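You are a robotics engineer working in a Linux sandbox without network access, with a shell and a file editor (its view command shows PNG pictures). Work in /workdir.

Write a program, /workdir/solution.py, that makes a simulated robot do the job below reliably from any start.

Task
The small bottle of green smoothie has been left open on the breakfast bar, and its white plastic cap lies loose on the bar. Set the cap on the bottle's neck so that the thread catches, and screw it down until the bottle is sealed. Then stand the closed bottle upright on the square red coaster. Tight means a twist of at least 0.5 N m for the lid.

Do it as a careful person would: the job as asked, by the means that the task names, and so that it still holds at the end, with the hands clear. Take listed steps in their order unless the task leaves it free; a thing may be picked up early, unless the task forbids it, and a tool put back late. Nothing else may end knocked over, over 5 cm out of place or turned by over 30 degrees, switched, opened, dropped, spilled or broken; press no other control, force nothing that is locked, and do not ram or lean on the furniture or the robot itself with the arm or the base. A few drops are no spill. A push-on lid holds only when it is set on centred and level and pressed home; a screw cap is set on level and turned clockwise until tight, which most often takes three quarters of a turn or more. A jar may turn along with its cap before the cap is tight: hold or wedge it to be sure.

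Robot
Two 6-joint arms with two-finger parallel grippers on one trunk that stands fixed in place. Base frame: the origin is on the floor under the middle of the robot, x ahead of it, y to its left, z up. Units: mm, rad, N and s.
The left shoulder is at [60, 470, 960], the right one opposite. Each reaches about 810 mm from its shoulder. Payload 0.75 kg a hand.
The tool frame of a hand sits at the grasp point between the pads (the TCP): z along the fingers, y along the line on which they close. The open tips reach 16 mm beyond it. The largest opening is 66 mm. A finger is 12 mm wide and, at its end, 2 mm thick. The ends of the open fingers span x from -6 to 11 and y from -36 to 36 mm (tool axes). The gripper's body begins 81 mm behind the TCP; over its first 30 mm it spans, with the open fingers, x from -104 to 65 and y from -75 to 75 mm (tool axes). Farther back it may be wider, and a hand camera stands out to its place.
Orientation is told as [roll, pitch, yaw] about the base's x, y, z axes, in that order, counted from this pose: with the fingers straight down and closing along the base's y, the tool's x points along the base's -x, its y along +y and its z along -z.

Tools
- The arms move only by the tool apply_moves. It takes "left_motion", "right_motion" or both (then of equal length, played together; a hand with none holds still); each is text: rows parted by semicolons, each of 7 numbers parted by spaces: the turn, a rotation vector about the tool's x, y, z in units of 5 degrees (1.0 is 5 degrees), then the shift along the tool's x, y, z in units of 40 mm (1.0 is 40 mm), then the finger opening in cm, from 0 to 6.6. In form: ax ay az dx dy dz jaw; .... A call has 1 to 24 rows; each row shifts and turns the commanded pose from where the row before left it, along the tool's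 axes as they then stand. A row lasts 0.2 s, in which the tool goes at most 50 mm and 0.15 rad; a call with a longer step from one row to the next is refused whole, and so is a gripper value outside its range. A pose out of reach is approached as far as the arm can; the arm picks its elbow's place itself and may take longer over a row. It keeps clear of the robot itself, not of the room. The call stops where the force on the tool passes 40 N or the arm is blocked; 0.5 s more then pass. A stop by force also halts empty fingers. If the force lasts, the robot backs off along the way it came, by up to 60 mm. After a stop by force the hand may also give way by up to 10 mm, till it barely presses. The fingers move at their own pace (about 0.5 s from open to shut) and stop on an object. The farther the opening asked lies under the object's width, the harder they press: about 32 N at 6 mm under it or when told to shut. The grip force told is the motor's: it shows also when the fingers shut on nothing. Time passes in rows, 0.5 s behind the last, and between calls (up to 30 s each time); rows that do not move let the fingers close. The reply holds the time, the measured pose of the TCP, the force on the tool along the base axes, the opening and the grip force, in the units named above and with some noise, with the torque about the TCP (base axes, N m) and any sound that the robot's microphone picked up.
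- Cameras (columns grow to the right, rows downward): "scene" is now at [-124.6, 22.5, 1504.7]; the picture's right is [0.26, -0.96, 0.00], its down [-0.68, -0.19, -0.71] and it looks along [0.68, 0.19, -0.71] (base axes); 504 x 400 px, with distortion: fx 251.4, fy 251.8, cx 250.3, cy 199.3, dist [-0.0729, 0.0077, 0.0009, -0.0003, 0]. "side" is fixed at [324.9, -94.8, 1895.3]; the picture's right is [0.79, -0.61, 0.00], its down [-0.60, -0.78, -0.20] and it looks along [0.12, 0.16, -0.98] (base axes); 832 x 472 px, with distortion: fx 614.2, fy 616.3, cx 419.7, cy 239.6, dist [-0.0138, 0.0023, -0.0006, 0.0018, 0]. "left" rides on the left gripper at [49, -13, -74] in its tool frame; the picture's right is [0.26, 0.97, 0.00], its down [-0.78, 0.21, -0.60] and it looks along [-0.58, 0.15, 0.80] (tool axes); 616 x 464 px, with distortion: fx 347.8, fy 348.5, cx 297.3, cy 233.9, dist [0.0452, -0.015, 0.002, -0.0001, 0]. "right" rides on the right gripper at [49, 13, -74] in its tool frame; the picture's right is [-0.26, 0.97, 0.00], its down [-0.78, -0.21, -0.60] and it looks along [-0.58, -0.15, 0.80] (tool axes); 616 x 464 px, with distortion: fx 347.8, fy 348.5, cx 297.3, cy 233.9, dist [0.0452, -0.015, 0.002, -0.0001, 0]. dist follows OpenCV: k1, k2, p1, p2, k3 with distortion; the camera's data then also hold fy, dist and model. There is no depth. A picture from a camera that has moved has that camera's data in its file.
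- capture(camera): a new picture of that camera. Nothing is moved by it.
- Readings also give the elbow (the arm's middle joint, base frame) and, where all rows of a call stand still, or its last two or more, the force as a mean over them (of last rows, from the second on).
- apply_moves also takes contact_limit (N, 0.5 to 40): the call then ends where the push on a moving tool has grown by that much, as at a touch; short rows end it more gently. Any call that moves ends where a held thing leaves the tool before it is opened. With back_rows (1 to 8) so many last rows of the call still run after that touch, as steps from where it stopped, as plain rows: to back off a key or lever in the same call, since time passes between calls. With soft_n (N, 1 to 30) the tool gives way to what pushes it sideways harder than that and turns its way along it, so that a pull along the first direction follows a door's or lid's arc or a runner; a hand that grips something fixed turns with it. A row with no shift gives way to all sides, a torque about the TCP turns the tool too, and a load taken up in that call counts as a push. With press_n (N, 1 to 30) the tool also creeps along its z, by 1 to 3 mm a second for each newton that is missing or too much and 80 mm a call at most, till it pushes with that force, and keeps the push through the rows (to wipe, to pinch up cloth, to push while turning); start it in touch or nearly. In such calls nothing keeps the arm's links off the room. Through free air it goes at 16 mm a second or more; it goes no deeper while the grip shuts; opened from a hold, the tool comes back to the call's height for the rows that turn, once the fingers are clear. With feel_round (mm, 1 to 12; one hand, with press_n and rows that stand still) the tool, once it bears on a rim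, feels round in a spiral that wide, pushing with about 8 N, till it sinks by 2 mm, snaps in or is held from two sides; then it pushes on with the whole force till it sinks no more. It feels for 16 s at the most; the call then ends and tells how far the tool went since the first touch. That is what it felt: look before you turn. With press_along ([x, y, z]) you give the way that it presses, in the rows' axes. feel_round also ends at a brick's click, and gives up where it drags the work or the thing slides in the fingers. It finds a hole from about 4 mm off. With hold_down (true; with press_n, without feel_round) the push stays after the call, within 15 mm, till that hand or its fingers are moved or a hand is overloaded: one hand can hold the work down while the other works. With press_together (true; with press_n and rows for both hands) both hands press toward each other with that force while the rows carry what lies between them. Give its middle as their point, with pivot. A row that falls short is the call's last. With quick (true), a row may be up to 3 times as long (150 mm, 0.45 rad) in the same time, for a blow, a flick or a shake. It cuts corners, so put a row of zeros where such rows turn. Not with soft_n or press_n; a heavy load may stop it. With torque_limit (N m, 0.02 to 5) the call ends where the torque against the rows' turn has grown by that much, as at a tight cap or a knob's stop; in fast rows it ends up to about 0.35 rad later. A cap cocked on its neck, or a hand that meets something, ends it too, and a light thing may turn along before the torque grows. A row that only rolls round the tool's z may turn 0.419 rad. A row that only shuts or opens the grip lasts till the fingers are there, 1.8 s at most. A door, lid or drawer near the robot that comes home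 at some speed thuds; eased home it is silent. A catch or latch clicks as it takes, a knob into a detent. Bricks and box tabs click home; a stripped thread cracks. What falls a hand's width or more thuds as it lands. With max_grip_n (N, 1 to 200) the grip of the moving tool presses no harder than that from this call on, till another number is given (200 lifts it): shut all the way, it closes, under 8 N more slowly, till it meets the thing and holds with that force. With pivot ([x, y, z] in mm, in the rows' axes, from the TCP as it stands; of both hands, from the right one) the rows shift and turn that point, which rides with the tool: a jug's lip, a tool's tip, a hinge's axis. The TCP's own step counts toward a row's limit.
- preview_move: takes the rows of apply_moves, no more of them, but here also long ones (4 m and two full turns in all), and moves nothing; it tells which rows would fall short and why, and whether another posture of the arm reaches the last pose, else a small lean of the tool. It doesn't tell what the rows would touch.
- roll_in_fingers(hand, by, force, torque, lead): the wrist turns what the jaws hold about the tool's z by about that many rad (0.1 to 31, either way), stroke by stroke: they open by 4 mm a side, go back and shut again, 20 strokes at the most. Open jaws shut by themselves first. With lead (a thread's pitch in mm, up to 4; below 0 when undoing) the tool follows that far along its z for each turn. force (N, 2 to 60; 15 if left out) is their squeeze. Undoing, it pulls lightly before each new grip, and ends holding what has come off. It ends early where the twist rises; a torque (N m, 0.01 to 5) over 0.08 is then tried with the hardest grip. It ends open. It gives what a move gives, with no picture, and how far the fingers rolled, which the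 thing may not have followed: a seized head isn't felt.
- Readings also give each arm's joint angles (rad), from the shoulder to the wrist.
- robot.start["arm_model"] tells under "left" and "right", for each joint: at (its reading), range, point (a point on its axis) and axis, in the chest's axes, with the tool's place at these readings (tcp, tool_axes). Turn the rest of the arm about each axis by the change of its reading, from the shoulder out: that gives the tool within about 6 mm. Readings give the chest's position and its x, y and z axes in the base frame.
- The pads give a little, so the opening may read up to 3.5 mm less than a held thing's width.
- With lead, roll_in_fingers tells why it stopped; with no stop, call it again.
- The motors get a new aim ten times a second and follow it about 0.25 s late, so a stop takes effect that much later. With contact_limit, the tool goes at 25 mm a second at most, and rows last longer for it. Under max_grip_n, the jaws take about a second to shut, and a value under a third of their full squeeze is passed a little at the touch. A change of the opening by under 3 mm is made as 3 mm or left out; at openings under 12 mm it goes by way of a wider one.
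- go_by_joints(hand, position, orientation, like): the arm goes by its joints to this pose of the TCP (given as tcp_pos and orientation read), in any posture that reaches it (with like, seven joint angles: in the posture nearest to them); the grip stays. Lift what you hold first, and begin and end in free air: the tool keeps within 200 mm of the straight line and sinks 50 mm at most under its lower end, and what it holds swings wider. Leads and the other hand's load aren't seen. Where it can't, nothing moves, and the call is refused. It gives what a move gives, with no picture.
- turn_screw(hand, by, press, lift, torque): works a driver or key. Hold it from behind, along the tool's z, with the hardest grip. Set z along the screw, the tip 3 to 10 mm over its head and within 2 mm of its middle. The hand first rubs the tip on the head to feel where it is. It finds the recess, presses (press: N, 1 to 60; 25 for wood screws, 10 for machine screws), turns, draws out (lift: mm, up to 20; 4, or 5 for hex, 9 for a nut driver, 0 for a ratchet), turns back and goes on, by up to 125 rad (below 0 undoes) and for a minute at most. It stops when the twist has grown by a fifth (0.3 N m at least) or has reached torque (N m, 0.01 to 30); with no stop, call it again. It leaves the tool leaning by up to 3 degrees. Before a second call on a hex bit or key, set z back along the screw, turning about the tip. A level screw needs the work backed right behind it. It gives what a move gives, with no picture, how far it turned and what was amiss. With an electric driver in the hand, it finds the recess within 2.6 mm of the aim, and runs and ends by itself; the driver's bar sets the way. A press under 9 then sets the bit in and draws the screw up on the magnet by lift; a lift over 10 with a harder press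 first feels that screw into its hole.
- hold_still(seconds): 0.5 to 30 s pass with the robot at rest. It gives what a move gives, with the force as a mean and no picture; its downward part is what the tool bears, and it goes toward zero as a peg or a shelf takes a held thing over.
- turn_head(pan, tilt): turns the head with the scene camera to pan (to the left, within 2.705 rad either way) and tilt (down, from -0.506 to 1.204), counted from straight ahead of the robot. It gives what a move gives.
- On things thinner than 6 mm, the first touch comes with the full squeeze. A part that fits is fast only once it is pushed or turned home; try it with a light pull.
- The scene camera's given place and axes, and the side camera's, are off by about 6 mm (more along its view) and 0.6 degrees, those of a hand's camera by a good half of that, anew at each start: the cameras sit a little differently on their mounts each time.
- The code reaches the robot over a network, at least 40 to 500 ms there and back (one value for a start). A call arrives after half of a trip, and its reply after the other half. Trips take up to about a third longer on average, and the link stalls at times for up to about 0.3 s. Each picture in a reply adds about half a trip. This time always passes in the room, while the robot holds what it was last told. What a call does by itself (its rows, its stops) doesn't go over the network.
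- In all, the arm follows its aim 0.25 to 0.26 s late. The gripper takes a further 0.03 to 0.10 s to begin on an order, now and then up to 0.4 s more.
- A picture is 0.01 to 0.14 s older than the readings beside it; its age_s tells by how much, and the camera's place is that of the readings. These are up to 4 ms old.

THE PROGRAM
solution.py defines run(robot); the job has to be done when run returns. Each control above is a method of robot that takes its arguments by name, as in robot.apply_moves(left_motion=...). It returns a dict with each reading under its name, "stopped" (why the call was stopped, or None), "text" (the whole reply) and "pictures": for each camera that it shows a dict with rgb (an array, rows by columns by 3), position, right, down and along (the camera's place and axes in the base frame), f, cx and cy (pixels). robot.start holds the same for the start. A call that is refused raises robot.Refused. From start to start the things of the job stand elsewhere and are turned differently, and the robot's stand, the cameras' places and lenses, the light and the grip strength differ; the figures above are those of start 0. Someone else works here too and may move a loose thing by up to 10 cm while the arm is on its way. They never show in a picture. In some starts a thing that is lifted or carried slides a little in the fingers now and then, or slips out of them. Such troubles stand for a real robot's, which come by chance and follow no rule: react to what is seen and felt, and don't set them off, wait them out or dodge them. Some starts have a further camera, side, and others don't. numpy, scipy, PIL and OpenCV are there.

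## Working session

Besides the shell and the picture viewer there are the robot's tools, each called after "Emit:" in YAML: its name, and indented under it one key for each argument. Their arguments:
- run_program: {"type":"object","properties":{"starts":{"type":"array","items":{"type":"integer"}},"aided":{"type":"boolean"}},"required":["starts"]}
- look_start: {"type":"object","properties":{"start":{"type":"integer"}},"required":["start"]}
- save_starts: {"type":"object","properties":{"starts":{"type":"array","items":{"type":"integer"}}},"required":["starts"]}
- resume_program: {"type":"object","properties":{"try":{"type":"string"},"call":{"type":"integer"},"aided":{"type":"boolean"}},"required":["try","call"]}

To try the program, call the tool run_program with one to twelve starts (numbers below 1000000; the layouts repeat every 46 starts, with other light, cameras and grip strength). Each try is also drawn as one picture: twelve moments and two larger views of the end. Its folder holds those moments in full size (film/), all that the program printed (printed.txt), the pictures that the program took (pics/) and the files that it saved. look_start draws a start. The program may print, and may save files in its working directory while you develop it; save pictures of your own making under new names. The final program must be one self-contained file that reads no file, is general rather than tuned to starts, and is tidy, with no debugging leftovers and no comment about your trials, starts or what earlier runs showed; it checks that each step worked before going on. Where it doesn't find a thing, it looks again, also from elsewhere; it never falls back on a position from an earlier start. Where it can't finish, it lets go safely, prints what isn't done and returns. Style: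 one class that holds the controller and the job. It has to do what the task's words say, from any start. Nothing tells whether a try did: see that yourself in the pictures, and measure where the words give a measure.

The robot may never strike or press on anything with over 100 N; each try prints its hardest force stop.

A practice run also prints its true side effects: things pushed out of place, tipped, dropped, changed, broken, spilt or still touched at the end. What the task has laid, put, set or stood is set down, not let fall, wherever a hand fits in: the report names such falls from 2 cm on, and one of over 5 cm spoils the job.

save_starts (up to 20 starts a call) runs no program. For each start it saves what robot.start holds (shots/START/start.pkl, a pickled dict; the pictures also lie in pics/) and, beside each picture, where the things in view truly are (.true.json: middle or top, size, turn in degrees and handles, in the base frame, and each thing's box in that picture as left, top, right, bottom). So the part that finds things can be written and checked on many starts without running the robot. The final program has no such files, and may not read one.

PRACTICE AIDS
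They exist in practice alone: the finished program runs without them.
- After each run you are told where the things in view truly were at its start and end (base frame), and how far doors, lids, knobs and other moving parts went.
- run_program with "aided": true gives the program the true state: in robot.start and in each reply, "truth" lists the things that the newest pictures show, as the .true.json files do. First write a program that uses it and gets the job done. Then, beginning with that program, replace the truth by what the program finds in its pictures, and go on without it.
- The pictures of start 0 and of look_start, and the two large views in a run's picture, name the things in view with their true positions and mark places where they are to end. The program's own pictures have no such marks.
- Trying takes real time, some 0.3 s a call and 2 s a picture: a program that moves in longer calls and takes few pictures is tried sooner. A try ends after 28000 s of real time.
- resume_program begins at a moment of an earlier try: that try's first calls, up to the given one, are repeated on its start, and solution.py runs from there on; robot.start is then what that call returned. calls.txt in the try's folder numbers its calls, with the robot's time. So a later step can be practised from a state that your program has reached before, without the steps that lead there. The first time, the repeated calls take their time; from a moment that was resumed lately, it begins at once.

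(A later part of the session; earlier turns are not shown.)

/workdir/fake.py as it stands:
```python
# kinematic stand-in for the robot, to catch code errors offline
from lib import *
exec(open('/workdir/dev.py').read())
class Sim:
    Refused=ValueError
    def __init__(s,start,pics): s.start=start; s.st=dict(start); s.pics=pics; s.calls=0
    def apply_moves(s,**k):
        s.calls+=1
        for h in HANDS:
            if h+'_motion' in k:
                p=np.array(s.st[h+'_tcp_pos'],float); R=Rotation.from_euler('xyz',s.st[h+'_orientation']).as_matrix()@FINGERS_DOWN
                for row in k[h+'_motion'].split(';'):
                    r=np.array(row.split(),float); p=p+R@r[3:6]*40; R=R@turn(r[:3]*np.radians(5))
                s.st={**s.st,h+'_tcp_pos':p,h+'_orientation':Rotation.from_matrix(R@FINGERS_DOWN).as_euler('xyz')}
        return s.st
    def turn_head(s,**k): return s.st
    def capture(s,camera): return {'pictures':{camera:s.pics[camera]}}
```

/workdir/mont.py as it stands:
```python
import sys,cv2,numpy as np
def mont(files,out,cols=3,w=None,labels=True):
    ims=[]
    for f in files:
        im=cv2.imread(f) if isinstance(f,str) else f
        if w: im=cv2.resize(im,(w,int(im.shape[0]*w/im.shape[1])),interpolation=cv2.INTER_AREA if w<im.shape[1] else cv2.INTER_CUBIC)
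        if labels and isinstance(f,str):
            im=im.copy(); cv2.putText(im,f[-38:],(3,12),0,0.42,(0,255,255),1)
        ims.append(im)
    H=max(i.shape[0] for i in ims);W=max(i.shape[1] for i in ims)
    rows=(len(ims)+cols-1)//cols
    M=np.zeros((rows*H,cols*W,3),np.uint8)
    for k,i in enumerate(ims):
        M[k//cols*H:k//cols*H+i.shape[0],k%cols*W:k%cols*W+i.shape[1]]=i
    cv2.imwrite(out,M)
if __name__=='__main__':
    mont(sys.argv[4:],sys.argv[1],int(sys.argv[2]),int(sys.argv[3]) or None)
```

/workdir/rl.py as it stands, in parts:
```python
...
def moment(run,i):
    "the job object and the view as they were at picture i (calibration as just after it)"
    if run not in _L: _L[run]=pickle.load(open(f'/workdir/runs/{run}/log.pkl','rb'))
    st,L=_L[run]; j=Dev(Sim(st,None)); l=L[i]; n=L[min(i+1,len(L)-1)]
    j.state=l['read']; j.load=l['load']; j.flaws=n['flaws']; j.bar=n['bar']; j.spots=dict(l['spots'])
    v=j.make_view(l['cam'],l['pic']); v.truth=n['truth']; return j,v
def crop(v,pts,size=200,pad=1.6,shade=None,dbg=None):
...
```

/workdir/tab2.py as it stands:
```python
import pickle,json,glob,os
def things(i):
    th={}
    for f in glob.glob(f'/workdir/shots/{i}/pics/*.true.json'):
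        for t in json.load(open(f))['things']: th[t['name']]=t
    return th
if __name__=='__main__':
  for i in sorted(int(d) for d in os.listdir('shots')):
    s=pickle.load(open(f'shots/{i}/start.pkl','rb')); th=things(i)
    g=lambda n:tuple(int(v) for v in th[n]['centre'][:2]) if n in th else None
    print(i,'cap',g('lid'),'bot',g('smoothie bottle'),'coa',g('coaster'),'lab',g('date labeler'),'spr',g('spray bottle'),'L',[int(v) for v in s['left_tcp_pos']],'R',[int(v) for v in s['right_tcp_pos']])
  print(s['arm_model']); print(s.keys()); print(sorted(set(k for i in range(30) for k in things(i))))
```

Emit:
run_program:
  starts: [1,3,4,6,7,8]
  aided: true

```text
start 1: the program ran to its end; ended at 492 s after 279 calls; force stops 0; side effects: smoothie bottle tipped; picture: runs/020_start1/film.png
truly, at the start (base frame, mm): smoothie bottle middle [533.0, 102.0, 989.0], turned 106.0 degrees; coaster middle [564.0, 6.0, 918.0], turned 88.0 degrees; spray bottle trigger middle [402.0, -332.0, 1140.0], turned to -0.0 degrees (shut 0.0, open 20.0); spray bottle middle [370.0, -350.0, 1050.0], turned -150.0 degrees; lid middle [430.0, 160.0, 922.0], turned -180.0 degrees; dish brush middle [430.0, -600.0, 935.0], turned -100.0 degrees; disposer button middle [510.0, -290.0, 928.0], slid to -0.0 (shut 0.0, open 5.0); print button middle [455.0, -127.0, 951.0], slid to -0.0 (shut 0.0, open 2.0); date labeler middle [490.0, -153.0, 940.0], turned -180.0 degrees; filter faucet lever middle [645.0, -290.0, 955.0], turned to -0.0 degrees (shut 0.0, open 50.0)
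truly, at the end (base frame, mm): smoothie bottle middle [603.0, 11.0, 949.0], turned 91.0 degrees; coaster middle [592.0, -1.0, 918.0], turned 91.0 degrees; spray bottle trigger middle [402.0, -332.0, 1140.0], turned to -0.0 degrees (shut 0.0, open 20.0); spray bottle middle [370.0, -350.0, 1050.0], turned -150.0 degrees; dish brush middle [430.0, -600.0, 935.0], turned -100.0 degrees; print button middle [455.0, -127.0, 951.0], slid to -0.0 (shut 0.0, open 2.0); lid middle [673.0, 13.0, 950.0], turned -88.0 degrees; date labeler middle [490.0, -153.0, 940.0], turned -180.0 degrees; kitchen scale tare button middle [795.0, -14.0, 934.0], slid to -0.0 (shut 0.0, open 2.0); disposer button middle [510.0, -290.0, 928.0], slid to -0.0 (shut 0.0, open 5.0)
truly, parts that move: spray bottle trigger turns from 0 (shut) to 20 (open) degrees: -0 at the start, -0 to -0 on the way, -0 at the end; disposer button slides from 0 (shut) to 5 (open) mm: -0 at the start, -0 to -0 on the way, -0 at the end; print button slides from 0 (shut) to 2 (open) mm: -0 at the start, -0 to -0 on the way, -0 at the end; filter faucet lever turns from 0 (shut) to 50 (open) degrees: -0 at the start, -0 to -0 on the way, -0 at the end; kitchen scale tare button slides from 0 (shut) to 2 (open) mm: -0 at the start, -0 to -0 on the way, -0 at the end
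c255 p43 426s SETBACK the bottle isn't seen at its place
c263 p47 448s SETBACK the bottle isn't seen at its place
c271 p51 470s SETBACK the bottle isn't seen at its place
c279 p55 492s SETBACK the bottle isn't seen at its place

start 3: the program ran to its end; ended at 618 s after 332 calls; force stops 0; side effects: smoothie bottle is still touched; picture: runs/020_start3/film.png
truly, at the start (base frame, mm): smoothie bottle middle [555.0, -140.0, 989.0], turned 25.0 degrees; coaster middle [666.0, -84.0, 918.0], turned 147.0 degrees; print button middle [455.0, -327.0, 951.0], slid to -0.0 (shut 0.0, open 2.0); lid middle [430.0, -40.0, 922.0], turned 180.0 degrees; spray bottle trigger middle [402.0, -532.0, 1140.0], turned to -0.0 degrees (shut 0.0, open 20.0); date labeler middle [490.0, -353.0, 940.0], turned 180.0 degrees; spray bottle middle [370.0, -550.0, 1050.0], turned -150.0 degrees; disposer button middle [510.0, -490.0, 928.0], slid to -0.0 (shut 0.0, open 5.0)
truly, at the end (base frame, mm): smoothie bottle middle [397.0, -169.0, 989.0], turned -12.0 degrees; coaster middle [666.0, -84.0, 918.0], turned 147.0 degrees; lid middle [397.0, -169.0, 1062.0], turned 57.0 degrees; print button middle [455.0, -327.0, 951.0], slid to -0.0 (shut 0.0, open 2.0); date labeler middle [490.0, -353.0, 940.0], turned 180.0 degrees; disposer button middle [510.0, -490.0, 928.0], slid to -0.0 (shut 0.0, open 5.0); spray bottle trigger middle [402.0, -532.0, 1140.0], turned to -0.0 degrees (shut 0.0, open 20.0); spray bottle middle [370.0, -550.0, 1050.0], turned -150.0 degrees; filter faucet lever middle [645.0, -490.0, 955.0], turned to -0.0 degrees (shut 0.0, open 50.0)
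truly, parts that move: print button slides from 0 (shut) to 2 (open) mm: -0 at the start, -0 to -0 on the way, -0 at the end; spray bottle trigger turns from 0 (shut) to 20 (open) degrees: -0 at the start, -0 to -0 on the way, -0 at the end; disposer button slides from 0 (shut) to 5 (open) mm: -0 at the start, -0 to -0 on the way, -0 at the end; filter faucet lever turns from 0 (shut) to 50 (open) degrees: -0 at the start, -0 to -0 on the way, -0 at the end; kitchen scale tare button slides from 0 (shut) to 2 (open) mm: -0 at the start, -0 to -0 on the way, -0 at the end
c212 p44 373s SETBACK the cap isn't under the fingers
c247 p49 444s SETBACK the cap isn't under the fingers
c280 p54 511s SETBACK the cap isn't under the fingers
c332 p60 617s SETBACK the cap isn't under the fingers

start 4: the program ran to its end; ended at 498 s after 320 calls; force stops 0; side effects: none; picture: runs/020_start4/film.png
truly, at the start (base frame, mm): smoothie bottle middle [464.0, -26.0, 989.0], turned -39.0 degrees; coaster middle [671.0, 109.0, 918.0], turned 112.0 degrees; spray bottle trigger middle [452.0, -382.0, 1140.0], turned to -0.0 degrees (shut 0.0, open 20.0); spray bottle middle [420.0, -400.0, 1050.0], turned -150.0 degrees; lid middle [480.0, 110.0, 922.0], turned -180.0 degrees; dish brush middle [480.0, -650.0, 935.0], turned -100.0 degrees; disposer button middle [560.0, -340.0, 928.0], slid to -0.0 (shut 0.0, open 5.0); date labeler middle [540.0, -203.0, 940.0], turned -180.0 degrees; print button middle [505.0, -177.0, 951.0], slid to -0.0 (shut 0.0, open 2.0)
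truly, at the end (base frame, mm): smoothie bottle middle [668.0, 107.0, 995.0], turned -49.0 degrees; coaster middle [671.0, 109.0, 918.0], turned 112.0 degrees; spray bottle trigger middle [452.0, -382.0, 1140.0], turned to -0.0 degrees (shut 0.0, open 20.0); spray bottle middle [420.0, -400.0, 1050.0], turned -150.0 degrees; dish brush middle [480.0, -650.0, 935.0], turned -100.0 degrees
truly, parts that move: spray bottle trigger turns from 0 (shut) to 20 (open) degrees: -0 at the start, -0 to -0 on the way, -0 at the end; disposer button slides from 0 (shut) to 5 (open) mm: -0 at the start, -0 to -0 on the way, -0 at the end; print button slides from 0 (shut) to 2 (open) mm: -0 at the start, -0 to -0 on the way, -0 at the end; filter faucet lever turns from 0 (shut) to 50 (open) degrees: -0 at the start, -0 to -0 on the way, -0 at the end; kitchen scale tare button slides from 0 (shut) to 2 (open) mm: -0 at the start, -0 to -0 on the way, -0 at the end
c276 p46 429s SETBACK the bottle isn't seen at its place

start 6: the program ran to its end; ended at 1078 s after 713 calls; force stops 0; side effects: none; picture: runs/020_start6/film.png
truly, at the start (base frame, mm): smoothie bottle middle [520.0, -80.0, 989.0], turned 54.0 degrees; coaster middle [691.0, -72.0, 918.0], turned 174.0 degrees; print button middle [555.0, -227.0, 951.0], slid to -0.0 (shut 0.0, open 2.0); spray bottle trigger middle [502.0, -432.0, 1140.0], turned to -0.0 degrees (shut 0.0, open 20.0); lid middle [530.0, 60.0, 922.0], turned 180.0 degrees; spray bottle middle [470.0, -450.0, 1050.0], turned -150.0 degrees; date labeler middle [590.0, -253.0, 940.0], turned 180.0 degrees
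truly, at the end (base frame, mm): smoothie bottle middle [690.0, -67.0, 995.0], turned 52.0 degrees; coaster middle [691.0, -73.0, 918.0], turned 174.0 degrees; spray bottle trigger middle [502.0, -432.0, 1140.0], turned to -0.0 degrees (shut 0.0, open 20.0); spray bottle middle [470.0, -450.0, 1050.0], turned -150.0 degrees; dish brush middle [530.0, -700.0, 935.0], turned -100.0 degrees
truly, parts that move: print button slides from 0 (shut) to 2 (open) mm: -0 at the start, -0 to -0 on the way, -0 at the end; spray bottle trigger turns from 0 (shut) to 20 (open) degrees: -0 at the start, -0 to -0 on the way, -0 at the end; disposer button slides from 0 (shut) to 5 (open) mm: -0 at the start, -0 to -0 on the way, -0 at the end; kitchen scale tare button slides from 0 (shut) to 2 (open) mm: -0 at the start, -0 to -0 on the way, -0 at the end; filter faucet lever turns from 0 (shut) to 50 (open) degrees: -0 at the start, -0 to -0 on the way, -0 at the end
c290 p34 429s SETBACK the cap doesn't go onto the neck
c615 p75 913s SETBACK the bottle isn't seen at its place
c661 p85 989s SETBACK the bottle isn't seen at its place

start 7: the program ran to its end; ended at 457 s after 279 calls; force stops 0; side effects: none; picture: runs/020_start7/film.png
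truly, at the start (base frame, mm): smoothie bottle middle [384.0, 19.0, 989.0], turned -114.0 degrees; coaster middle [602.0, -3.0, 918.0], turned 111.0 degrees; spray bottle trigger middle [402.0, -332.0, 1140.0], turned to -0.0 degrees (shut 0.0, open 20.0); spray bottle middle [370.0, -350.0, 1050.0], turned -150.0 degrees; lid middle [430.0, 160.0, 922.0], turned -180.0 degrees; dish brush middle [430.0, -600.0, 935.0], turned -100.0 degrees; disposer button middle [510.0, -290.0, 928.0], slid to -0.0 (shut 0.0, open 5.0); print button middle [455.0, -127.0, 951.0], slid to -0.0 (shut 0.0, open 2.0); date labeler middle [490.0, -153.0, 940.0], turned -180.0 degrees; filter faucet lever middle [645.0, -290.0, 955.0], turned to -0.0 degrees (shut 0.0, open 50.0)
truly, at the end (base frame, mm): smoothie bottle middle [603.0, -2.0, 995.0], turned -122.0 degrees; coaster middle [602.0, -3.0, 918.0], turned 111.0 degrees; spray bottle trigger middle [402.0, -332.0, 1140.0], turned to -0.0 degrees (shut 0.0, open 20.0); spray bottle middle [370.0, -350.0, 1050.0], turned -150.0 degrees; dish brush middle [430.0, -600.0, 935.0], turned -100.0 degrees; disposer button middle [510.0, -290.0, 928.0], slid to -0.0 (shut 0.0, open 5.0)
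truly, parts that move: spray bottle trigger turns from 0 (shut) to 20 (open) degrees: -0 at the start, -0 to -0 on the way, -0 at the end; disposer button slides from 0 (shut) to 5 (open) mm: -0 at the start, -0 to -0 on the way, -0 at the end; print button slides from 0 (shut) to 2 (open) mm: -0 at the start, -0 to -0 on the way, -0 at the end; filter faucet lever turns from 0 (shut) to 50 (open) degrees: -0 at the start, -0 to -0 on the way, -0 at the end; kitchen scale tare button slides from 0 (shut) to 2 (open) mm: -0 at the start, -0 to -0 on the way, -0 at the end
c272 p43 435s SETBACK the bottle isn't seen at its place

start 8: the program ran to its end; ended at 398 s after 263 calls; force stops 0; side effects: none; picture: runs/020_start8/film.png
truly, at the start (base frame, mm): smoothie bottle middle [475.0, -224.0, 989.0], turned 43.0 degrees; coaster middle [683.0, -151.0, 918.0], turned 20.0 degrees; print button middle [455.0, -327.0, 951.0], slid to -0.0 (shut 0.0, open 2.0); spray bottle trigger middle [402.0, -532.0, 1140.0], turned to -0.0 degrees (shut 0.0, open 20.0); lid middle [430.0, -40.0, 922.0], turned 180.0 degrees; date labeler middle [490.0, -353.0, 940.0], turned 180.0 degrees; spray bottle middle [370.0, -550.0, 1050.0], turned -150.0 degrees; disposer button middle [510.0, -490.0, 928.0], slid to -0.0 (shut 0.0, open 5.0)
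truly, at the end (base frame, mm): smoothie bottle middle [474.0, -223.0, 989.0], turned 44.0 degrees; coaster middle [683.0, -151.0, 918.0], turned 20.0 degrees; spray bottle trigger middle [402.0, -532.0, 1140.0], turned to -0.0 degrees (shut 0.0, open 20.0); spray bottle middle [370.0, -550.0, 1050.0], turned -150.0 degrees; disposer button middle [510.0, -490.0, 928.0], slid to -0.0 (shut 0.0, open 5.0); print button middle [455.0, -327.0, 951.0], slid to -0.0 (shut 0.0, open 2.0); date labeler middle [490.0, -353.0, 940.0], turned 180.0 degrees; lid middle [474.0, -223.0, 1062.0], turned 171.0 degrees; dish brush middle [430.0, -800.0, 935.0], turned -100.0 degrees
truly, parts that move: print button slides from 0 (shut) to 2 (open) mm: -0 at the start, -0 to -0 on the way, -0 at the end; spray bottle trigger turns from 0 (shut) to 20 (open) degrees: -0 at the start, -0 to -0 on the way, -0 at the end; disposer button slides from 0 (shut) to 5 (open) mm: -0 at the start, -0 to -0 on the way, -0 at the end; filter faucet lever turns from 0 (shut) to 50 (open) degrees: -0 at the start, -0 to -0 on the way, -0 at the end; kitchen scale tare button slides from 0 (shut) to 2 (open) mm: -0 at the start, -0 to -0 on the way, -0 at the end
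c183 p23 270s SETBACK the cap doesn't go onto the neck
c260 p31 387s SETBACK there is no spot at which the hands can work on the bottle
c262 p32 394s SETBACK there is no spot at which the hands can work on the bottle
c263 p33 394s SETBACK there is no spot at which the hands can work on the bottle
```

```bash
cd /workdir; for s in 1 4 7 3; do echo == $s; grep "tilt\|in hand\|neck\|cap room\|fetch\|lay cap" runs/020_start$s/say.txt | cut -c1-170; awk '/ neck /{f=1} f&&/ down /{print} /turn room/{exit}' runs/020_start$s/say.txt | cut -c1-150 | tail -9; done
```

```text
== 1
c87 p20 154s cap room=23 hand=left lean=20 take=-105 put=-53
c111 p24 195s tilt 2.00 0.73
c111 p24 195s in hand [0.35 0.   6.3 ] [ 1.13 -0.65  8.24] 0.72
c111 p24 195s neck [-0.11  0.14] [0.9  0.91] off [-0.16  0.53 28.41] T [ 0.  1. 30.] t1 b0 t0
c116 p25 201s tilt 1.61 0.70
c116 p25 201s in hand [ 1.13 -0.65  8.24] [ 0.85 -0.41  8.36] 0.68
c116 p25 201s neck [0.11 0.07] [0.89 0.97] off [ 0.13  0.09 19.32] T [ 0.  0. 20.] t1 b0 t0
c118 p25 206s down 16.6 [0.36 0.23 0.2 ] [8.3, -11.5, 7.9] T [ 0.  1. 15.] t1 b0 t0
c119 p25 207s down 14.4 [-0.44 -0.45  0.49] [9.4, -11.3, 7.2] T [ 0.  0. 14.] t1 b0 t0
c120 p25 208s down 12.2 [-0.64 -0.34  0.29] [8.5, -11.2, 6.3] T [ 0.  0. 11.] t1 b0 t0
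c121 p25 209s down 10.0 [-0.53 -0.43  0.19] [7.8, -11.7, 6.6] T [0. 0. 9.] t1 b0 t0
c122 p25 211s down 7.8 [-0.42 -0.32 -0.11] [6.8, -11.2, 6.0] T [0. 0. 6.] t1 b0 t0
c123 p25 212s down 5.6 [-0.12 -0.51  1.79] [7.1, -11.3, 6.2] T [0. 0. 6.] t1 b0 t0
c124 p25 213s down 3.4 [-0.51  0.3  -1.12] [8.6, -13.1, 6.0] T [0. 1. 1.] t1 b0 t0
c125 p25 215s down 1.2 [-0.51  0.31  0.38] [7.9, -12.3, 9.1] T [1. 0. 0.] t1 b0 t1
c126 p25 216s down -1.0 [ 2.13 -1.49  2.72] [1.1, -3.7, 16.7] T [ 2. -1.  0.] t2 b1 t2
== 4
c78 p19 132s cap room=24 hand=left lean=15 take=-53 put=-45
c98 p23 165s tilt 5.97 0.70
c98 p23 165s in hand [-0.09 -0.    5.59] [-0.33  0.18 11.58] 0.70
c98 p23 165s neck [-0.68  1.01] [0.81 0.89] off [ 1.64 -1.17 27.11] T [ 2. -1. 27.] t5 b0 t0
c103 p24 172s tilt 0.68 0.58
c103 p24 172s in hand [-0.33  0.18 11.58] [-0.48  0.36 11.67] 0.58
c103 p24 172s neck [-0.29 -0.45] [0.8  0.79] off [-0.    0.93 20.86] T [ 0.  1. 21.] t2 b0 t0
c108 p24 180s down 17.3 [0.23 0.49 0.59] [10.7, -13.5, 7.2] T [ 0.  0. 17.] t2 b0 t0
c109 p24 181s down 15.1 [-0.16  0.8   0.83] [11.7, -11.8, 6.6] T [ 0.  1. 15.] t2 b0 t0
c110 p24 182s down 12.9 [ 1.2  -0.53 -2.13] [-1.8, 1.7, 3.7] T [ 1. -1. 10.] t2 b0 t0
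c111 p24 183s down 10.7 [-0.89  0.68  0.25] [10.1, -13.0, 7.5] T [-1.  1. 10.] t2 b0 t0
c112 p24 184s down 8.5 [ 0.58 -0.27 -2.97] [-2.9, 4.0, 1.1] T [ 0. -1.  5.] t2 b0 t0
c113 p24 186s down 6.3 [ 0.34 -0.62  0.13] [10.4, -11.8, 6.6] T [ 0. -1.  6.] t2 b0 t0
c114 p24 187s down 4.1 [ 0.37 -0.31 -0.23] [9.5, -12.4, 6.9] T [ 0. -1.  3.] t2 b0 t0
== 7
c75 p17 132s cap room=24 hand=left lean=20 take=-98 put=-53
c96 p21 168s tilt 0.25 0.78
c96 p21 168s in hand [-1.39 -0.    5.59] [-1.97 -0.15  6.74] 0.78
c96 p21 168s neck [ 0.04 -0.22] [0.9  0.86] off [ 1.01 -0.44 30.74] T [ 1.  0. 31.] t0 b0 t0
c98 p22 171s tilt 0.45 0.76
c98 p22 171s in hand [-1.97 -0.15  6.74] [-1.97 -0.48  6.76] 0.76
c98 p22 171s neck [ 0.   -0.17] [0.95 0.91] off [ 0.4   0.52 21.76] T [ 0.  1. 22.] t0 b0 t0
c104 p22 180s down 15.0 [-0.33 -0.28  1.1 ] [2.5, -0.1, 7.4] T [ 0.  0. 16.] t0 b0 t0
c105 p22 181s down 12.8 [-0.13 -0.88  1.01] [-0.1, 3.3, 3.3] T [ 0. -1. 13.] t0 b0 t0
c106 p22 182s down 10.6 [-0.13  0.61  0.1 ] [8.8, -13.2, 6.5] T [ 0.  1. 10.] t0 b0 t0
c107 p22 183s down 8.4 [-0.03  0.61  1.5 ] [10.1, -13.8, 7.2] T [0. 1. 9.] t0 b0 t0
c108 p22 185s down 6.2 [-0.04 -0.29  2.1 ] [11.3, -13.6, 7.0] T [0. 0. 8.] t0 b0 t0
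c109 p22 186s down 4.0 [-0.44 -0.09 -0.3 ] [2.1, -0.5, 6.3] T [-1.  0.  3.] t0 b0 t0
c110 p22 187s down 1.8 [-0.44 -0.39 -0.1 ] [0.8, -2.4, 7.0] T [0. 0. 1.] t0 b0 t0
c111 p22 188s down -0.4 [ 0.06 -0.29  0.9 ] [0.7, -3.1, 9.9] T [0. 0. 0.] t0 b0 t0
c112 p22 190s down -2.6 [0.55 0.61 3.09] [7.4, -11.5, 7.0] T [0. 0. 0.] t0 b0 t0
== 3
c94 p24 174s cap room=18 hand=right lean=25 take=90 put=60
c113 p28 212s tilt 0.05 0.76
c113 p28 212s in hand [-1.66  0.    4.62] [-2.85 -0.61  6.91] 0.76
c113 p28 212s neck [-0.55 -0.16] [0.78 0.82] off [ 0.86  2.41 28.79] T [ 0.  2. 30.] t0 b0 t0
c115 p29 216s tilt -0.12 0.78
c115 p29 216s in hand [-2.85 -0.61  6.91] [-2.84 -0.49  7.01] 0.78
c115 p29 216s neck [0.09 0.14] [0.93 0.81] off [ 0.07 -0.12 20.46] T [ 0.  0. 21.] t0 b0 t0
c173 p40 308s down 16.2 [ 1.02 -0.25 -0.16] [1.5, -0.4, 1.7] T [-1.  0.  0.] t0 b16 t0
c174 p40 309s down 14.0 [-0.57 -0.15 -2.13] [-7.9, 8.8, 0.5] T [1. 0. 0.] t1 b11 t1
c175 p40 311s down 11.8 [ 0.05 -0.12 -1.67] [-2.4, 4.6, 1.8] T [0. 0. 0.] t0 b10 t0
c176 p40 312s down 9.6 [ 1.19 -0.37  0.97] [2.7, -5.0, 3.1] T [-1.  1.  0.] t1 b10 t1
c177 p40 314s down 7.4 [ 1.21 -0.06  0.61] [1.6, -4.6, 3.0] T [-1.  1.  0.] t0 b8 t0
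c178 p40 315s down 5.2 [ 0.45  1.11 -2.65] [3.4, -6.0, 1.1] T [1. 0. 0.] t0 b2 t0
c179 p40 316s down 3.0 [-2.33 -0.42 -1.97] [-13.7, 19.1, 0.1] T [0. 0. 0.] t0 b1 t0
c180 p40 318s down 0.8 [-0.34 -0.22 -0.14] [-14.2, 16.7, 0.6] T [0. 0. 0.] t0 b0 t0
c181 p40 319s down -1.4 [ 0.18 -0.2   1.93] [1.7, -2.5, 3.1] T [0. 1. 0.] t0 b0 t0
```

```bash
cd /workdir; ls -ld --time-style=full-iso runs/018_* runs/019* runs/020_* | cut -c30-; for s in 1 6; do ls runs/020_start$s/pics | wc -l; done; ls runs/020_start1/pics | head -5;  ls -l --time-style=full-iso runs/020_start1 | cut -c24-; grep -v "settle\|travel\|note\|map" runs/020_start8/say.txt | cut -c1-150 | head -60
```

```text
 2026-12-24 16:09:30.441200826 +0000 runs/018_start1
 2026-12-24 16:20:09.989172105 +0000 runs/018_start2
 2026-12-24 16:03:22.577217347 +0000 runs/018_start3
 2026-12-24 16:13:38.869189670 +0000 runs/018_start4
 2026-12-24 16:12:25.513192964 +0000 runs/018_start5
 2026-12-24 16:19:28.237173980 +0000 runs/018_start6
 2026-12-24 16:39:52.825118985 +0000 runs/019_start2
 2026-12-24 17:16:49.845019421 +0000 runs/020_start1
 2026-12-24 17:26:37.736993020 +0000 runs/020_start3
 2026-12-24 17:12:35.569030841 +0000 runs/020_start4
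 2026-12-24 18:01:12.268899855 +0000 runs/020_start6
 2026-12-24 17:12:19.033031583 +0000 runs/020_start7
 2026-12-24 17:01:26.633060882 +0000 runs/020_start8
120
198
000_left.json
000_left.png
000_right.json
000_right.png
000_scene.json

t      824 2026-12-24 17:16:12.332481507 +0000 cal.pkl
t   938940 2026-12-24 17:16:12.345021105 +0000 calls.pkl
t     6315 1970-01-01 00:00:00.000000000 +0000 calls.txt
t   336554 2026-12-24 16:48:45.569095060 +0000 d01_map.png
t   333558 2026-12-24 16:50:12.813091142 +0000 d02_map.png
t   335780 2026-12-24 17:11:14.113034499 +0000 d03_map.png
t   335242 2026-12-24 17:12:54.673029983 +0000 d04_map.png
t   335111 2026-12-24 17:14:40.085025249 +0000 d05_map.png
t     4096 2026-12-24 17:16:49.757019425 +0000 film
t  1548486 1970-01-01 00:00:00.000000000 +0000 film.png
t 50552731 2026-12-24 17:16:12.325021106 +0000 log.pkl
t     4096 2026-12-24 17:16:09.689021225 +0000 pics
t      228 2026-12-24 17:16:12.257021109 +0000 printed.txt
t    12810 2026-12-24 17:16:12.352030563 +0000 say.txt
t    72364 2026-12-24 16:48:35.067370859 +0000 solution.py
c23 p9 48s cap room=27 hand=right lean=20 take=53 put=30
c31 p12 74s over cap [-0.07 -0.34  0.69] 0.88
c38 p12 86s grip right 0.00 39.70 14.30 [428.35 -47.65 939.81]
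c39 p12 88s grip right 0.00 39.40 28.10 [428.89 -47.36 940.29]
c46 p13 98s tilt 0.31 0.78
c46 p13 98s in hand [0.95 0.   7.09] [-0.27  0.61  8.07] 0.79
c46 p13 98s neck [-1.61 -2.04] [0.5 0.6] off [ 2.11  3.01 34.89] T [-1.  2. 34.] t0 b0 t0
c48 p14 101s tilt 0.46 0.71
c48 p14 101s in hand [-0.27  0.61  8.07] [-0.39  0.66  8.38] 0.72
c48 p14 101s neck [-0.6  -0.17] [0.53 0.67] off [ 0.88  0.18 24.  ] T [-3. -2. 23.] t0 b0 t0
c50 p14 106s down 16.7 [-0.    0.04  0.44] [14.6, 9.0, 5.9] T [-4. -2. 18.] t0 b0 t0
c51 p14 107s down 14.5 [-0.09  0.12  0.93] [17.1, 11.1, 9.5] T [-4. -2. 17.] t0 b0 t0
c52 p14 108s down 12.3 [ 0.31 -0.67  0.39] [16.1, 12.3, 9.4] T [-4. -3. 14.] t0 b0 t0
c53 p14 109s down 10.1 [-0.46  0.23  0.83] [18.5, 10.2, 8.5] T [-5. -2. 12.] t0 b0 t0
c54 p14 110s down 7.9 [-0.14  0.2   0.73] [17.5, 11.6, 10.1] T [-5. -2. 10.] t0 b0 t0
c55 p14 112s down 5.7 [-0.19  0.66  1.42] [17.9, 11.9, 9.5] T [-5. -1.  9.] t0 b0 t0
c56 p14 113s down 3.5 [-0.38  0.21  3.39] [18.3, 12.2, 11.0] T [-5. -2.  8.] t0 b0 t0
c60 p15 116s tilt -0.07 0.75
c60 p15 116s in hand [-0.39  0.66  8.38] [0.03 0.6  8.4 ] 0.74
c60 p15 116s neck [-0.25 -0.34] [0.6  0.69] off [ 0.04 -0.45 25.82] T [-4. -2. 25.] t0 b0 t0
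c62 p15 120s down 16.7 [ 0.26 -0.03 -1.26] [17.8, 12.1, 9.7] T [-5. -1. 17.] t0 b0 t0
c63 p15 122s down 14.5 [ 0.71 -0.2  -1.72] [18.4, 10.7, 9.5] T [-4. -2. 14.] t0 b0 t0
c64 p15 123s down 12.3 [-1.65 -0.35 -1.27] [11.0, 6.2, 1.5] T [-6. -2. 13.] t0 b0 t0
c65 p15 124s down 10.1 [ 0.75 -0.04 -1.12] [3.3, 3.5, 9.3] T [-4. -1. 11.] t0 b0 t0
c66 p15 125s down 7.9 [ 0.31 -0.85 -1.02] [3.4, 0.6, 7.3] T [-5. -2.  9.] t0 b0 t0
c67 p15 126s down 5.7 [1.69 0.19 0.65] [8.0, 5.7, 13.6] T [-4. -1.  8.] t1 b0 t1
c68 p15 128s down 3.5 [ 0.45 -0.36  3.18] [15.4, 9.5, 7.2] T [-4. -2.  8.] t0 b0 t0
c72 p16 131s tilt 0.21 0.73
c72 p16 131s in hand [0.03 0.6  8.4 ] [0.1  0.33 8.17] 0.73
c72 p16 131s neck [-0.06 -0.23] [0.58 0.68] off [-0.91  0.31 25.57] T [-5. -2. 24.] t0 b0 t0
c76 p16 138s down 16.9 [-0.37 -0.29  0.09] [-7.2, -5.0, -4.4] T [-5. -3. 19.] t0 b0 t0
c77 p16 139s down 14.7 [-0.34  0.77  1.96] [1.7, 0.0, 7.9] T [-5. -2. 18.] t0 b0 t0
c78 p16 140s down 12.5 [0.28 0.52 1.54] [16.9, 10.7, 8.2] T [-4. -3. 15.] t0 b0 t0
c79 p16 141s down 10.3 [ 0.16 -0.67 -0.02] [17.1, 11.8, 9.6] T [-4. -4. 12.] t0 b0 t0
c80 p16 143s down 8.1 [ 0.13 -0.61 -0.56] [18.0, 11.3, 9.8] T [-4. -3.  9.] t0 b0 t0
c81 p16 144s down 5.9 [-0.01  0.69  0.34] [1.1, 0.5, 5.9] T [-4. -2.  8.] t1 b0 t0
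c82 p16 145s down 3.7 [-0.05 -0.13  3.03] [-2.5, -0.7, 4.5] T [-5. -3.  8.] t1 b0 t0
c86 p17 149s tilt -0.27 0.73
c86 p17 149s in hand [0.1  0.33 8.17] [0.25 0.5  8.11] 0.71
c86 p17 149s neck [-0.17 -0.1 ] [0.5 0.7] off [-0.56  0.65 25.82] T [-5. -1. 25.] t0 b0 t0
c88 p17 152s down 17.0 [-0.54  1.24 -1.62] [18.9, 11.5, 10.5] T [-4.  0. 17.] t1 b0 t0
c89 p17 154s down 14.8 [ 1.01 -1.75 -1.12] [18.4, 13.4, 9.9] T [-2. -2. 15.] t1 b0 t0
c90 p17 155s down 12.6 [ 0.17  0.   -1.7 ] [19.5, 11.6, 10.1] T [-3. -1. 13.] t1 b0 t0
c91 p17 156s down 10.4 [ 0.51  0.17 -0.74] [14.7, 9.6, 5.9] T [-3. -1. 11.] t1 b0 t0
c92 p17 157s down 8.2 [ 0.11 -0.13 -0.72] [17.4, 11.5, 9.3] T [-3. -1.  9.] t1 b0 t0
c93 p17 158s down 6.0 [-0.28  0.18  0.94] [13.3, 7.8, 5.2] T [-3. -1.  8.] t1 b0 t0
c94 p17 160s down 3.8 [1.27 0.05 2.34] [7.3, 4.3, 14.1] T [-3. -1.  8.] t1 b0 t1
c98 p18 163s tilt 0.08 0.72
c98 p18 163s in hand [0.25 0.5  8.11] [-0.16  0.65  8.35] 0.72
c98 p18 163s neck [0.31 0.18] [0.54 0.64] off [-0.12  0.53 25.44] T [-4. -1. 24.] t1 b0 t0
c101 p18 168s down 16.0 [0.05 0.11 1.12] [16.6, 12.1, 9.7] T [-6. -2. 19.] t1 b0 t0
c102 p18 170s down 13.8 [-0.05 -0.09  2.32] [15.8, 11.7, 9.2] T [-6. -2. 18.] t1 b0 t0
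c103 p18 171s down 11.6 [ 0.04 -0.6   4.38] [10.0, 6.7, 5.2] T [-6. -3. 18.] t1 b0 t0
c104 p18 172s down 9.4 [-0.59 -0.88  4.83] [14.4, 9.4, 8.4] T [-7. -3. 16.] t1 b0 t0
c105 p18 173s down 7.2 [-0.56 -0.72  4.04] [15.2, 9.6, 8.7] T [-7. -3. 13.] t1 b0 t0
c106 p18 174s down 5.0 [0.04 0.72 3.05] [15.4, 10.6, 7.4] T [-6. -2. 10.] t1 b0 t0
c107 p18 176s down 2.8 [0.02 0.31 5.03] [11.3, 7.5, 5.1] T [-6. -2. 10.] t1 b0 t0
c108 p18 177s down 0.6 [0.02 0.11 7.32] [11.8, 6.7, 9.1] T [-6. -2.  9.] t1 b0 t0
c113 p19 182s tilt -0.11 0.72
c113 p19 182s in hand [-0.16  0.65  8.35] [-0.11  0.38  8.12] 0.72
```

```bash
cd /workdir; for d in runs/020_* runs/018_*; do echo $d $(stat -c %y $d/solution.py | cut -c12-19) $(stat -c %y $d/d01_map.png | cut -c12-19) $(stat -c %y $d/say.txt | cut -c12-19) $(tail -1 $d/say.txt | cut -d' ' -f1-3); done; ls -l --time-style=full-iso runs/020_start7/pics/*.png | awk '{print $7,$9}' | sed 's/runs.*pics.//' | cut -c1-8,19- | tr '\n' ' '; nproc; uptime
```

```text
runs/020_start1 16:48:35 16:48:45 17:16:12 c279 p55 492s
runs/020_start3 16:49:17 16:49:32 17:25:50 c332 p60 617s
runs/020_start4 16:48:33 16:48:42 17:12:17 c320 p54 498s
runs/020_start6 16:48:35 16:48:47 18:00:28 c713 p94 1078s
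runs/020_start7 16:48:35 16:48:46 17:11:59 c279 p46 457s
runs/020_start8 16:49:19 16:49:32 17:00:59 c263 p33 394s
runs/018_start1 15:55:42 15:55:55 16:09:09 c129 p32 266s
runs/018_start2 15:55:42 15:55:55 16:19:52 c311 p37 568s
runs/018_start3 15:55:43 15:55:55 16:02:52 c153 p28 330s
runs/018_start4 15:55:41 15:55:53 16:13:17 c266 p30 451s
runs/018_start5 15:56:23 15:56:33 16:11:58 c221 p28 410s
runs/018_start6 15:56:24 15:56:36 16:18:12 c205 p31 371s
00:00:00 000_left.png 00:00:00 000_right.png 00:00:00 000_scene.png 00:00:00 000_side.png 00:00:00 005_scene.png 00:00:00 008_left.png 00:00:00 010_left.png 00:00:00 013_left.png 00:00:00 015_left.png 00:00:00 019_right.png 00:00:00 022_right.png 00:00:00 024_right.png 00:00:00 027_right.png 00:00:00 029_scene.png 00:00:00 032_left.png 00:00:00 037_left.png 00:00:00 045_left.png 00:00:00 054_left.png 00:00:00 061_left.png 00:00:00 065_left.png 00:00:00 068_left.png 00:00:00 071_left.png 00:00:00 095_left.png 00:00:00 097_left.png 00:00:00 101_left.png 00:00:00 117_left.png 00:00:00 120_left.png 00:00:00 143_left.png 00:00:00 147_right.png 00:00:00 152_right.png 00:00:00 156_right.png 00:00:00 166_left.png 00:00:00 189_left.png 00:00:00 211_left.png 00:00:00 241_left.png 00:00:00 250_left.png 00:00:00 255_left.png 00:00:00 263_left.png 00:00:00 268_left.png 00:00:00 271_left.png 00:00:00 274_left.png 00:00:00 277_left.png 00:00:00 281_left.png 00:00:00 284_left.png 00:00:00 287_left.png 00:00:00 306_left.png 00:00:00 308_left.png 00:00:00 310_left.png 00:00:00 313_scene.png 00:00:00 315_left.png 00:00:00 317_left.png 2
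 18:02:14 up  4:39,  0 users,  load average: 0.14, 0.16, 0.11
```

```bash
cd /workdir; grep "note\|map" runs/020_start8/say.txt | cut -c1-120| head -12;  grep -v "settle\|travel\|down" runs/020_start6/say.txt | cut -c1-150 | sed -n 9,36p; cat > t20.py <<'E'
from rl import *
import sys
ims=[]
for a in sys.argv[1:]:
    run,i=a.split(':'); j,v=moment(run,int(i)); v.hidden[:]=False; ims.append(crop(v,None,616)[76:540] if v.camera!='scene' else crop(v,None,616)[64:528])
mont(ims,'tmp/m.png',3 if len(ims)>4 else 2)
E
python3 t20.py 020_start8:14 020_start6:25 020_start3:44 020_start4:46
```

```text
c4 p0 8s note scene bottle [ 481.25 -223.15]  err [6.25 0.85]
c4 p0 8s note scene coaster [ 682.03 -146.49]  err [-0.97  4.51]
c4 p0 8s note scene cap [431.8  -36.27]  
c4 p0 8s map shift [0. 0. 0.] bar 915.0
c23 p9 48s note scene bottle [ 464.59 -227.18]  err [-10.41  -3.18]
c23 p9 48s note scene coaster [ 665.53 -152.14]  err [-17.47  -1.14]
c23 p9 48s note scene cap [416.58 -41.8 ]  err [-13.42  -1.8 ]
c23 p9 48s map shift [-11.07  -5.75   0.  ] bar 919.3
c25 p10 64s note right bottle [ 469.18 -228.68]  err [-5.82 -4.68]
c27 p11 68s note right cap [428.99 -45.06]  err [-1.01 -5.06]
c187 p24 277s note scene bottle [ 468.43 -228.67]  err [-6.57 -4.67]
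c187 p24 277s note scene coaster [ 669.53 -152.81]  err [-13.47  -1.81]
c23 p9 48s fetch room=5 hand=left lean=35 take=-45 put=-45
c25 p10 62s note left cap [528.64  56.34]  err [-1.36 -3.66]
c28 p11 67s over cap [ 1.04 -0.22 -1.05] 0.79
c33 p11 77s grip left 0.00 39.90 14.40 [526.27  59.83 935.56]
c34 p11 78s grip left 0.00 39.50 31.80 [526.37  59.84 935.56]
c37 p11 83s lay cap [505.  90.] 14.95
c51 p11 102s grip left 6.60 65.90 0.00 [501.79  91.82 935.4 ]
c54 p11 106s carry [400.  45.] room=18 hand=right take=15 put=15
c57 p12 122s note right bottle [517.62 -85.8 ]  err [-2.38 -5.8 ]
c60 p13 129s side [2.49 0.18] 1.64
c64 p14 133s side [2.42 0.47] 1.60
c70 p14 142s grip right 0.00 53.50 32.90 [518.15 -85.16 983.11]
c99 p20 174s grip right 6.60 65.90 0.00 [399.66  45.99 983.89]
c105 p20 182s cap room=8 hand=left lean=25 take=-82 put=-53
c108 p21 192s note left bottle [399.6   46.36]  err [-0.4  -3.64]
c110 p22 195s note left cap [506.14  87.94]  err [ 0.14 -5.06]
c113 p23 200s over cap [ 0.47 -0.27  0.74] 0.87
c121 p23 214s grip left 0.00 39.90 12.80 [506.66  90.25 938.94]
c122 p23 215s grip left 0.00 39.70 31.80 [506.66  90.05 939.45]
c129 p24 226s tilt 0.05 0.76
c129 p24 226s in hand [ 1.88 -0.    9.48] [0.86 0.89 9.27] 0.76
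c129 p24 226s neck [ 0.21 -0.35] [0.85 0.85] off [ 1.2  -0.73 32.57] T [ 1. -1. 33.] t1 b0 t0
c136 p25 236s tilt 0.07 0.77
c136 p25 236s in hand [0.86 0.89 9.27] [0.45 0.88 9.52] 0.78
c136 p25 236s neck [0.31 0.03] [0.93 0.81] off [ 0.56 -1.46 22.02] T [ 0. -1. 22.] t0 b0 t0
c152 p26 256s tilt 0.10 0.76
c152 p26 256s in hand [0.45 0.88 9.52] [0.63 1.08 9.35] 0.75
c152 p26 256s neck [-0.08  0.09] [0.88 0.87] off [-0.65  0.85 22.49] T [-1.  1. 23.] t0 b0 t0
```

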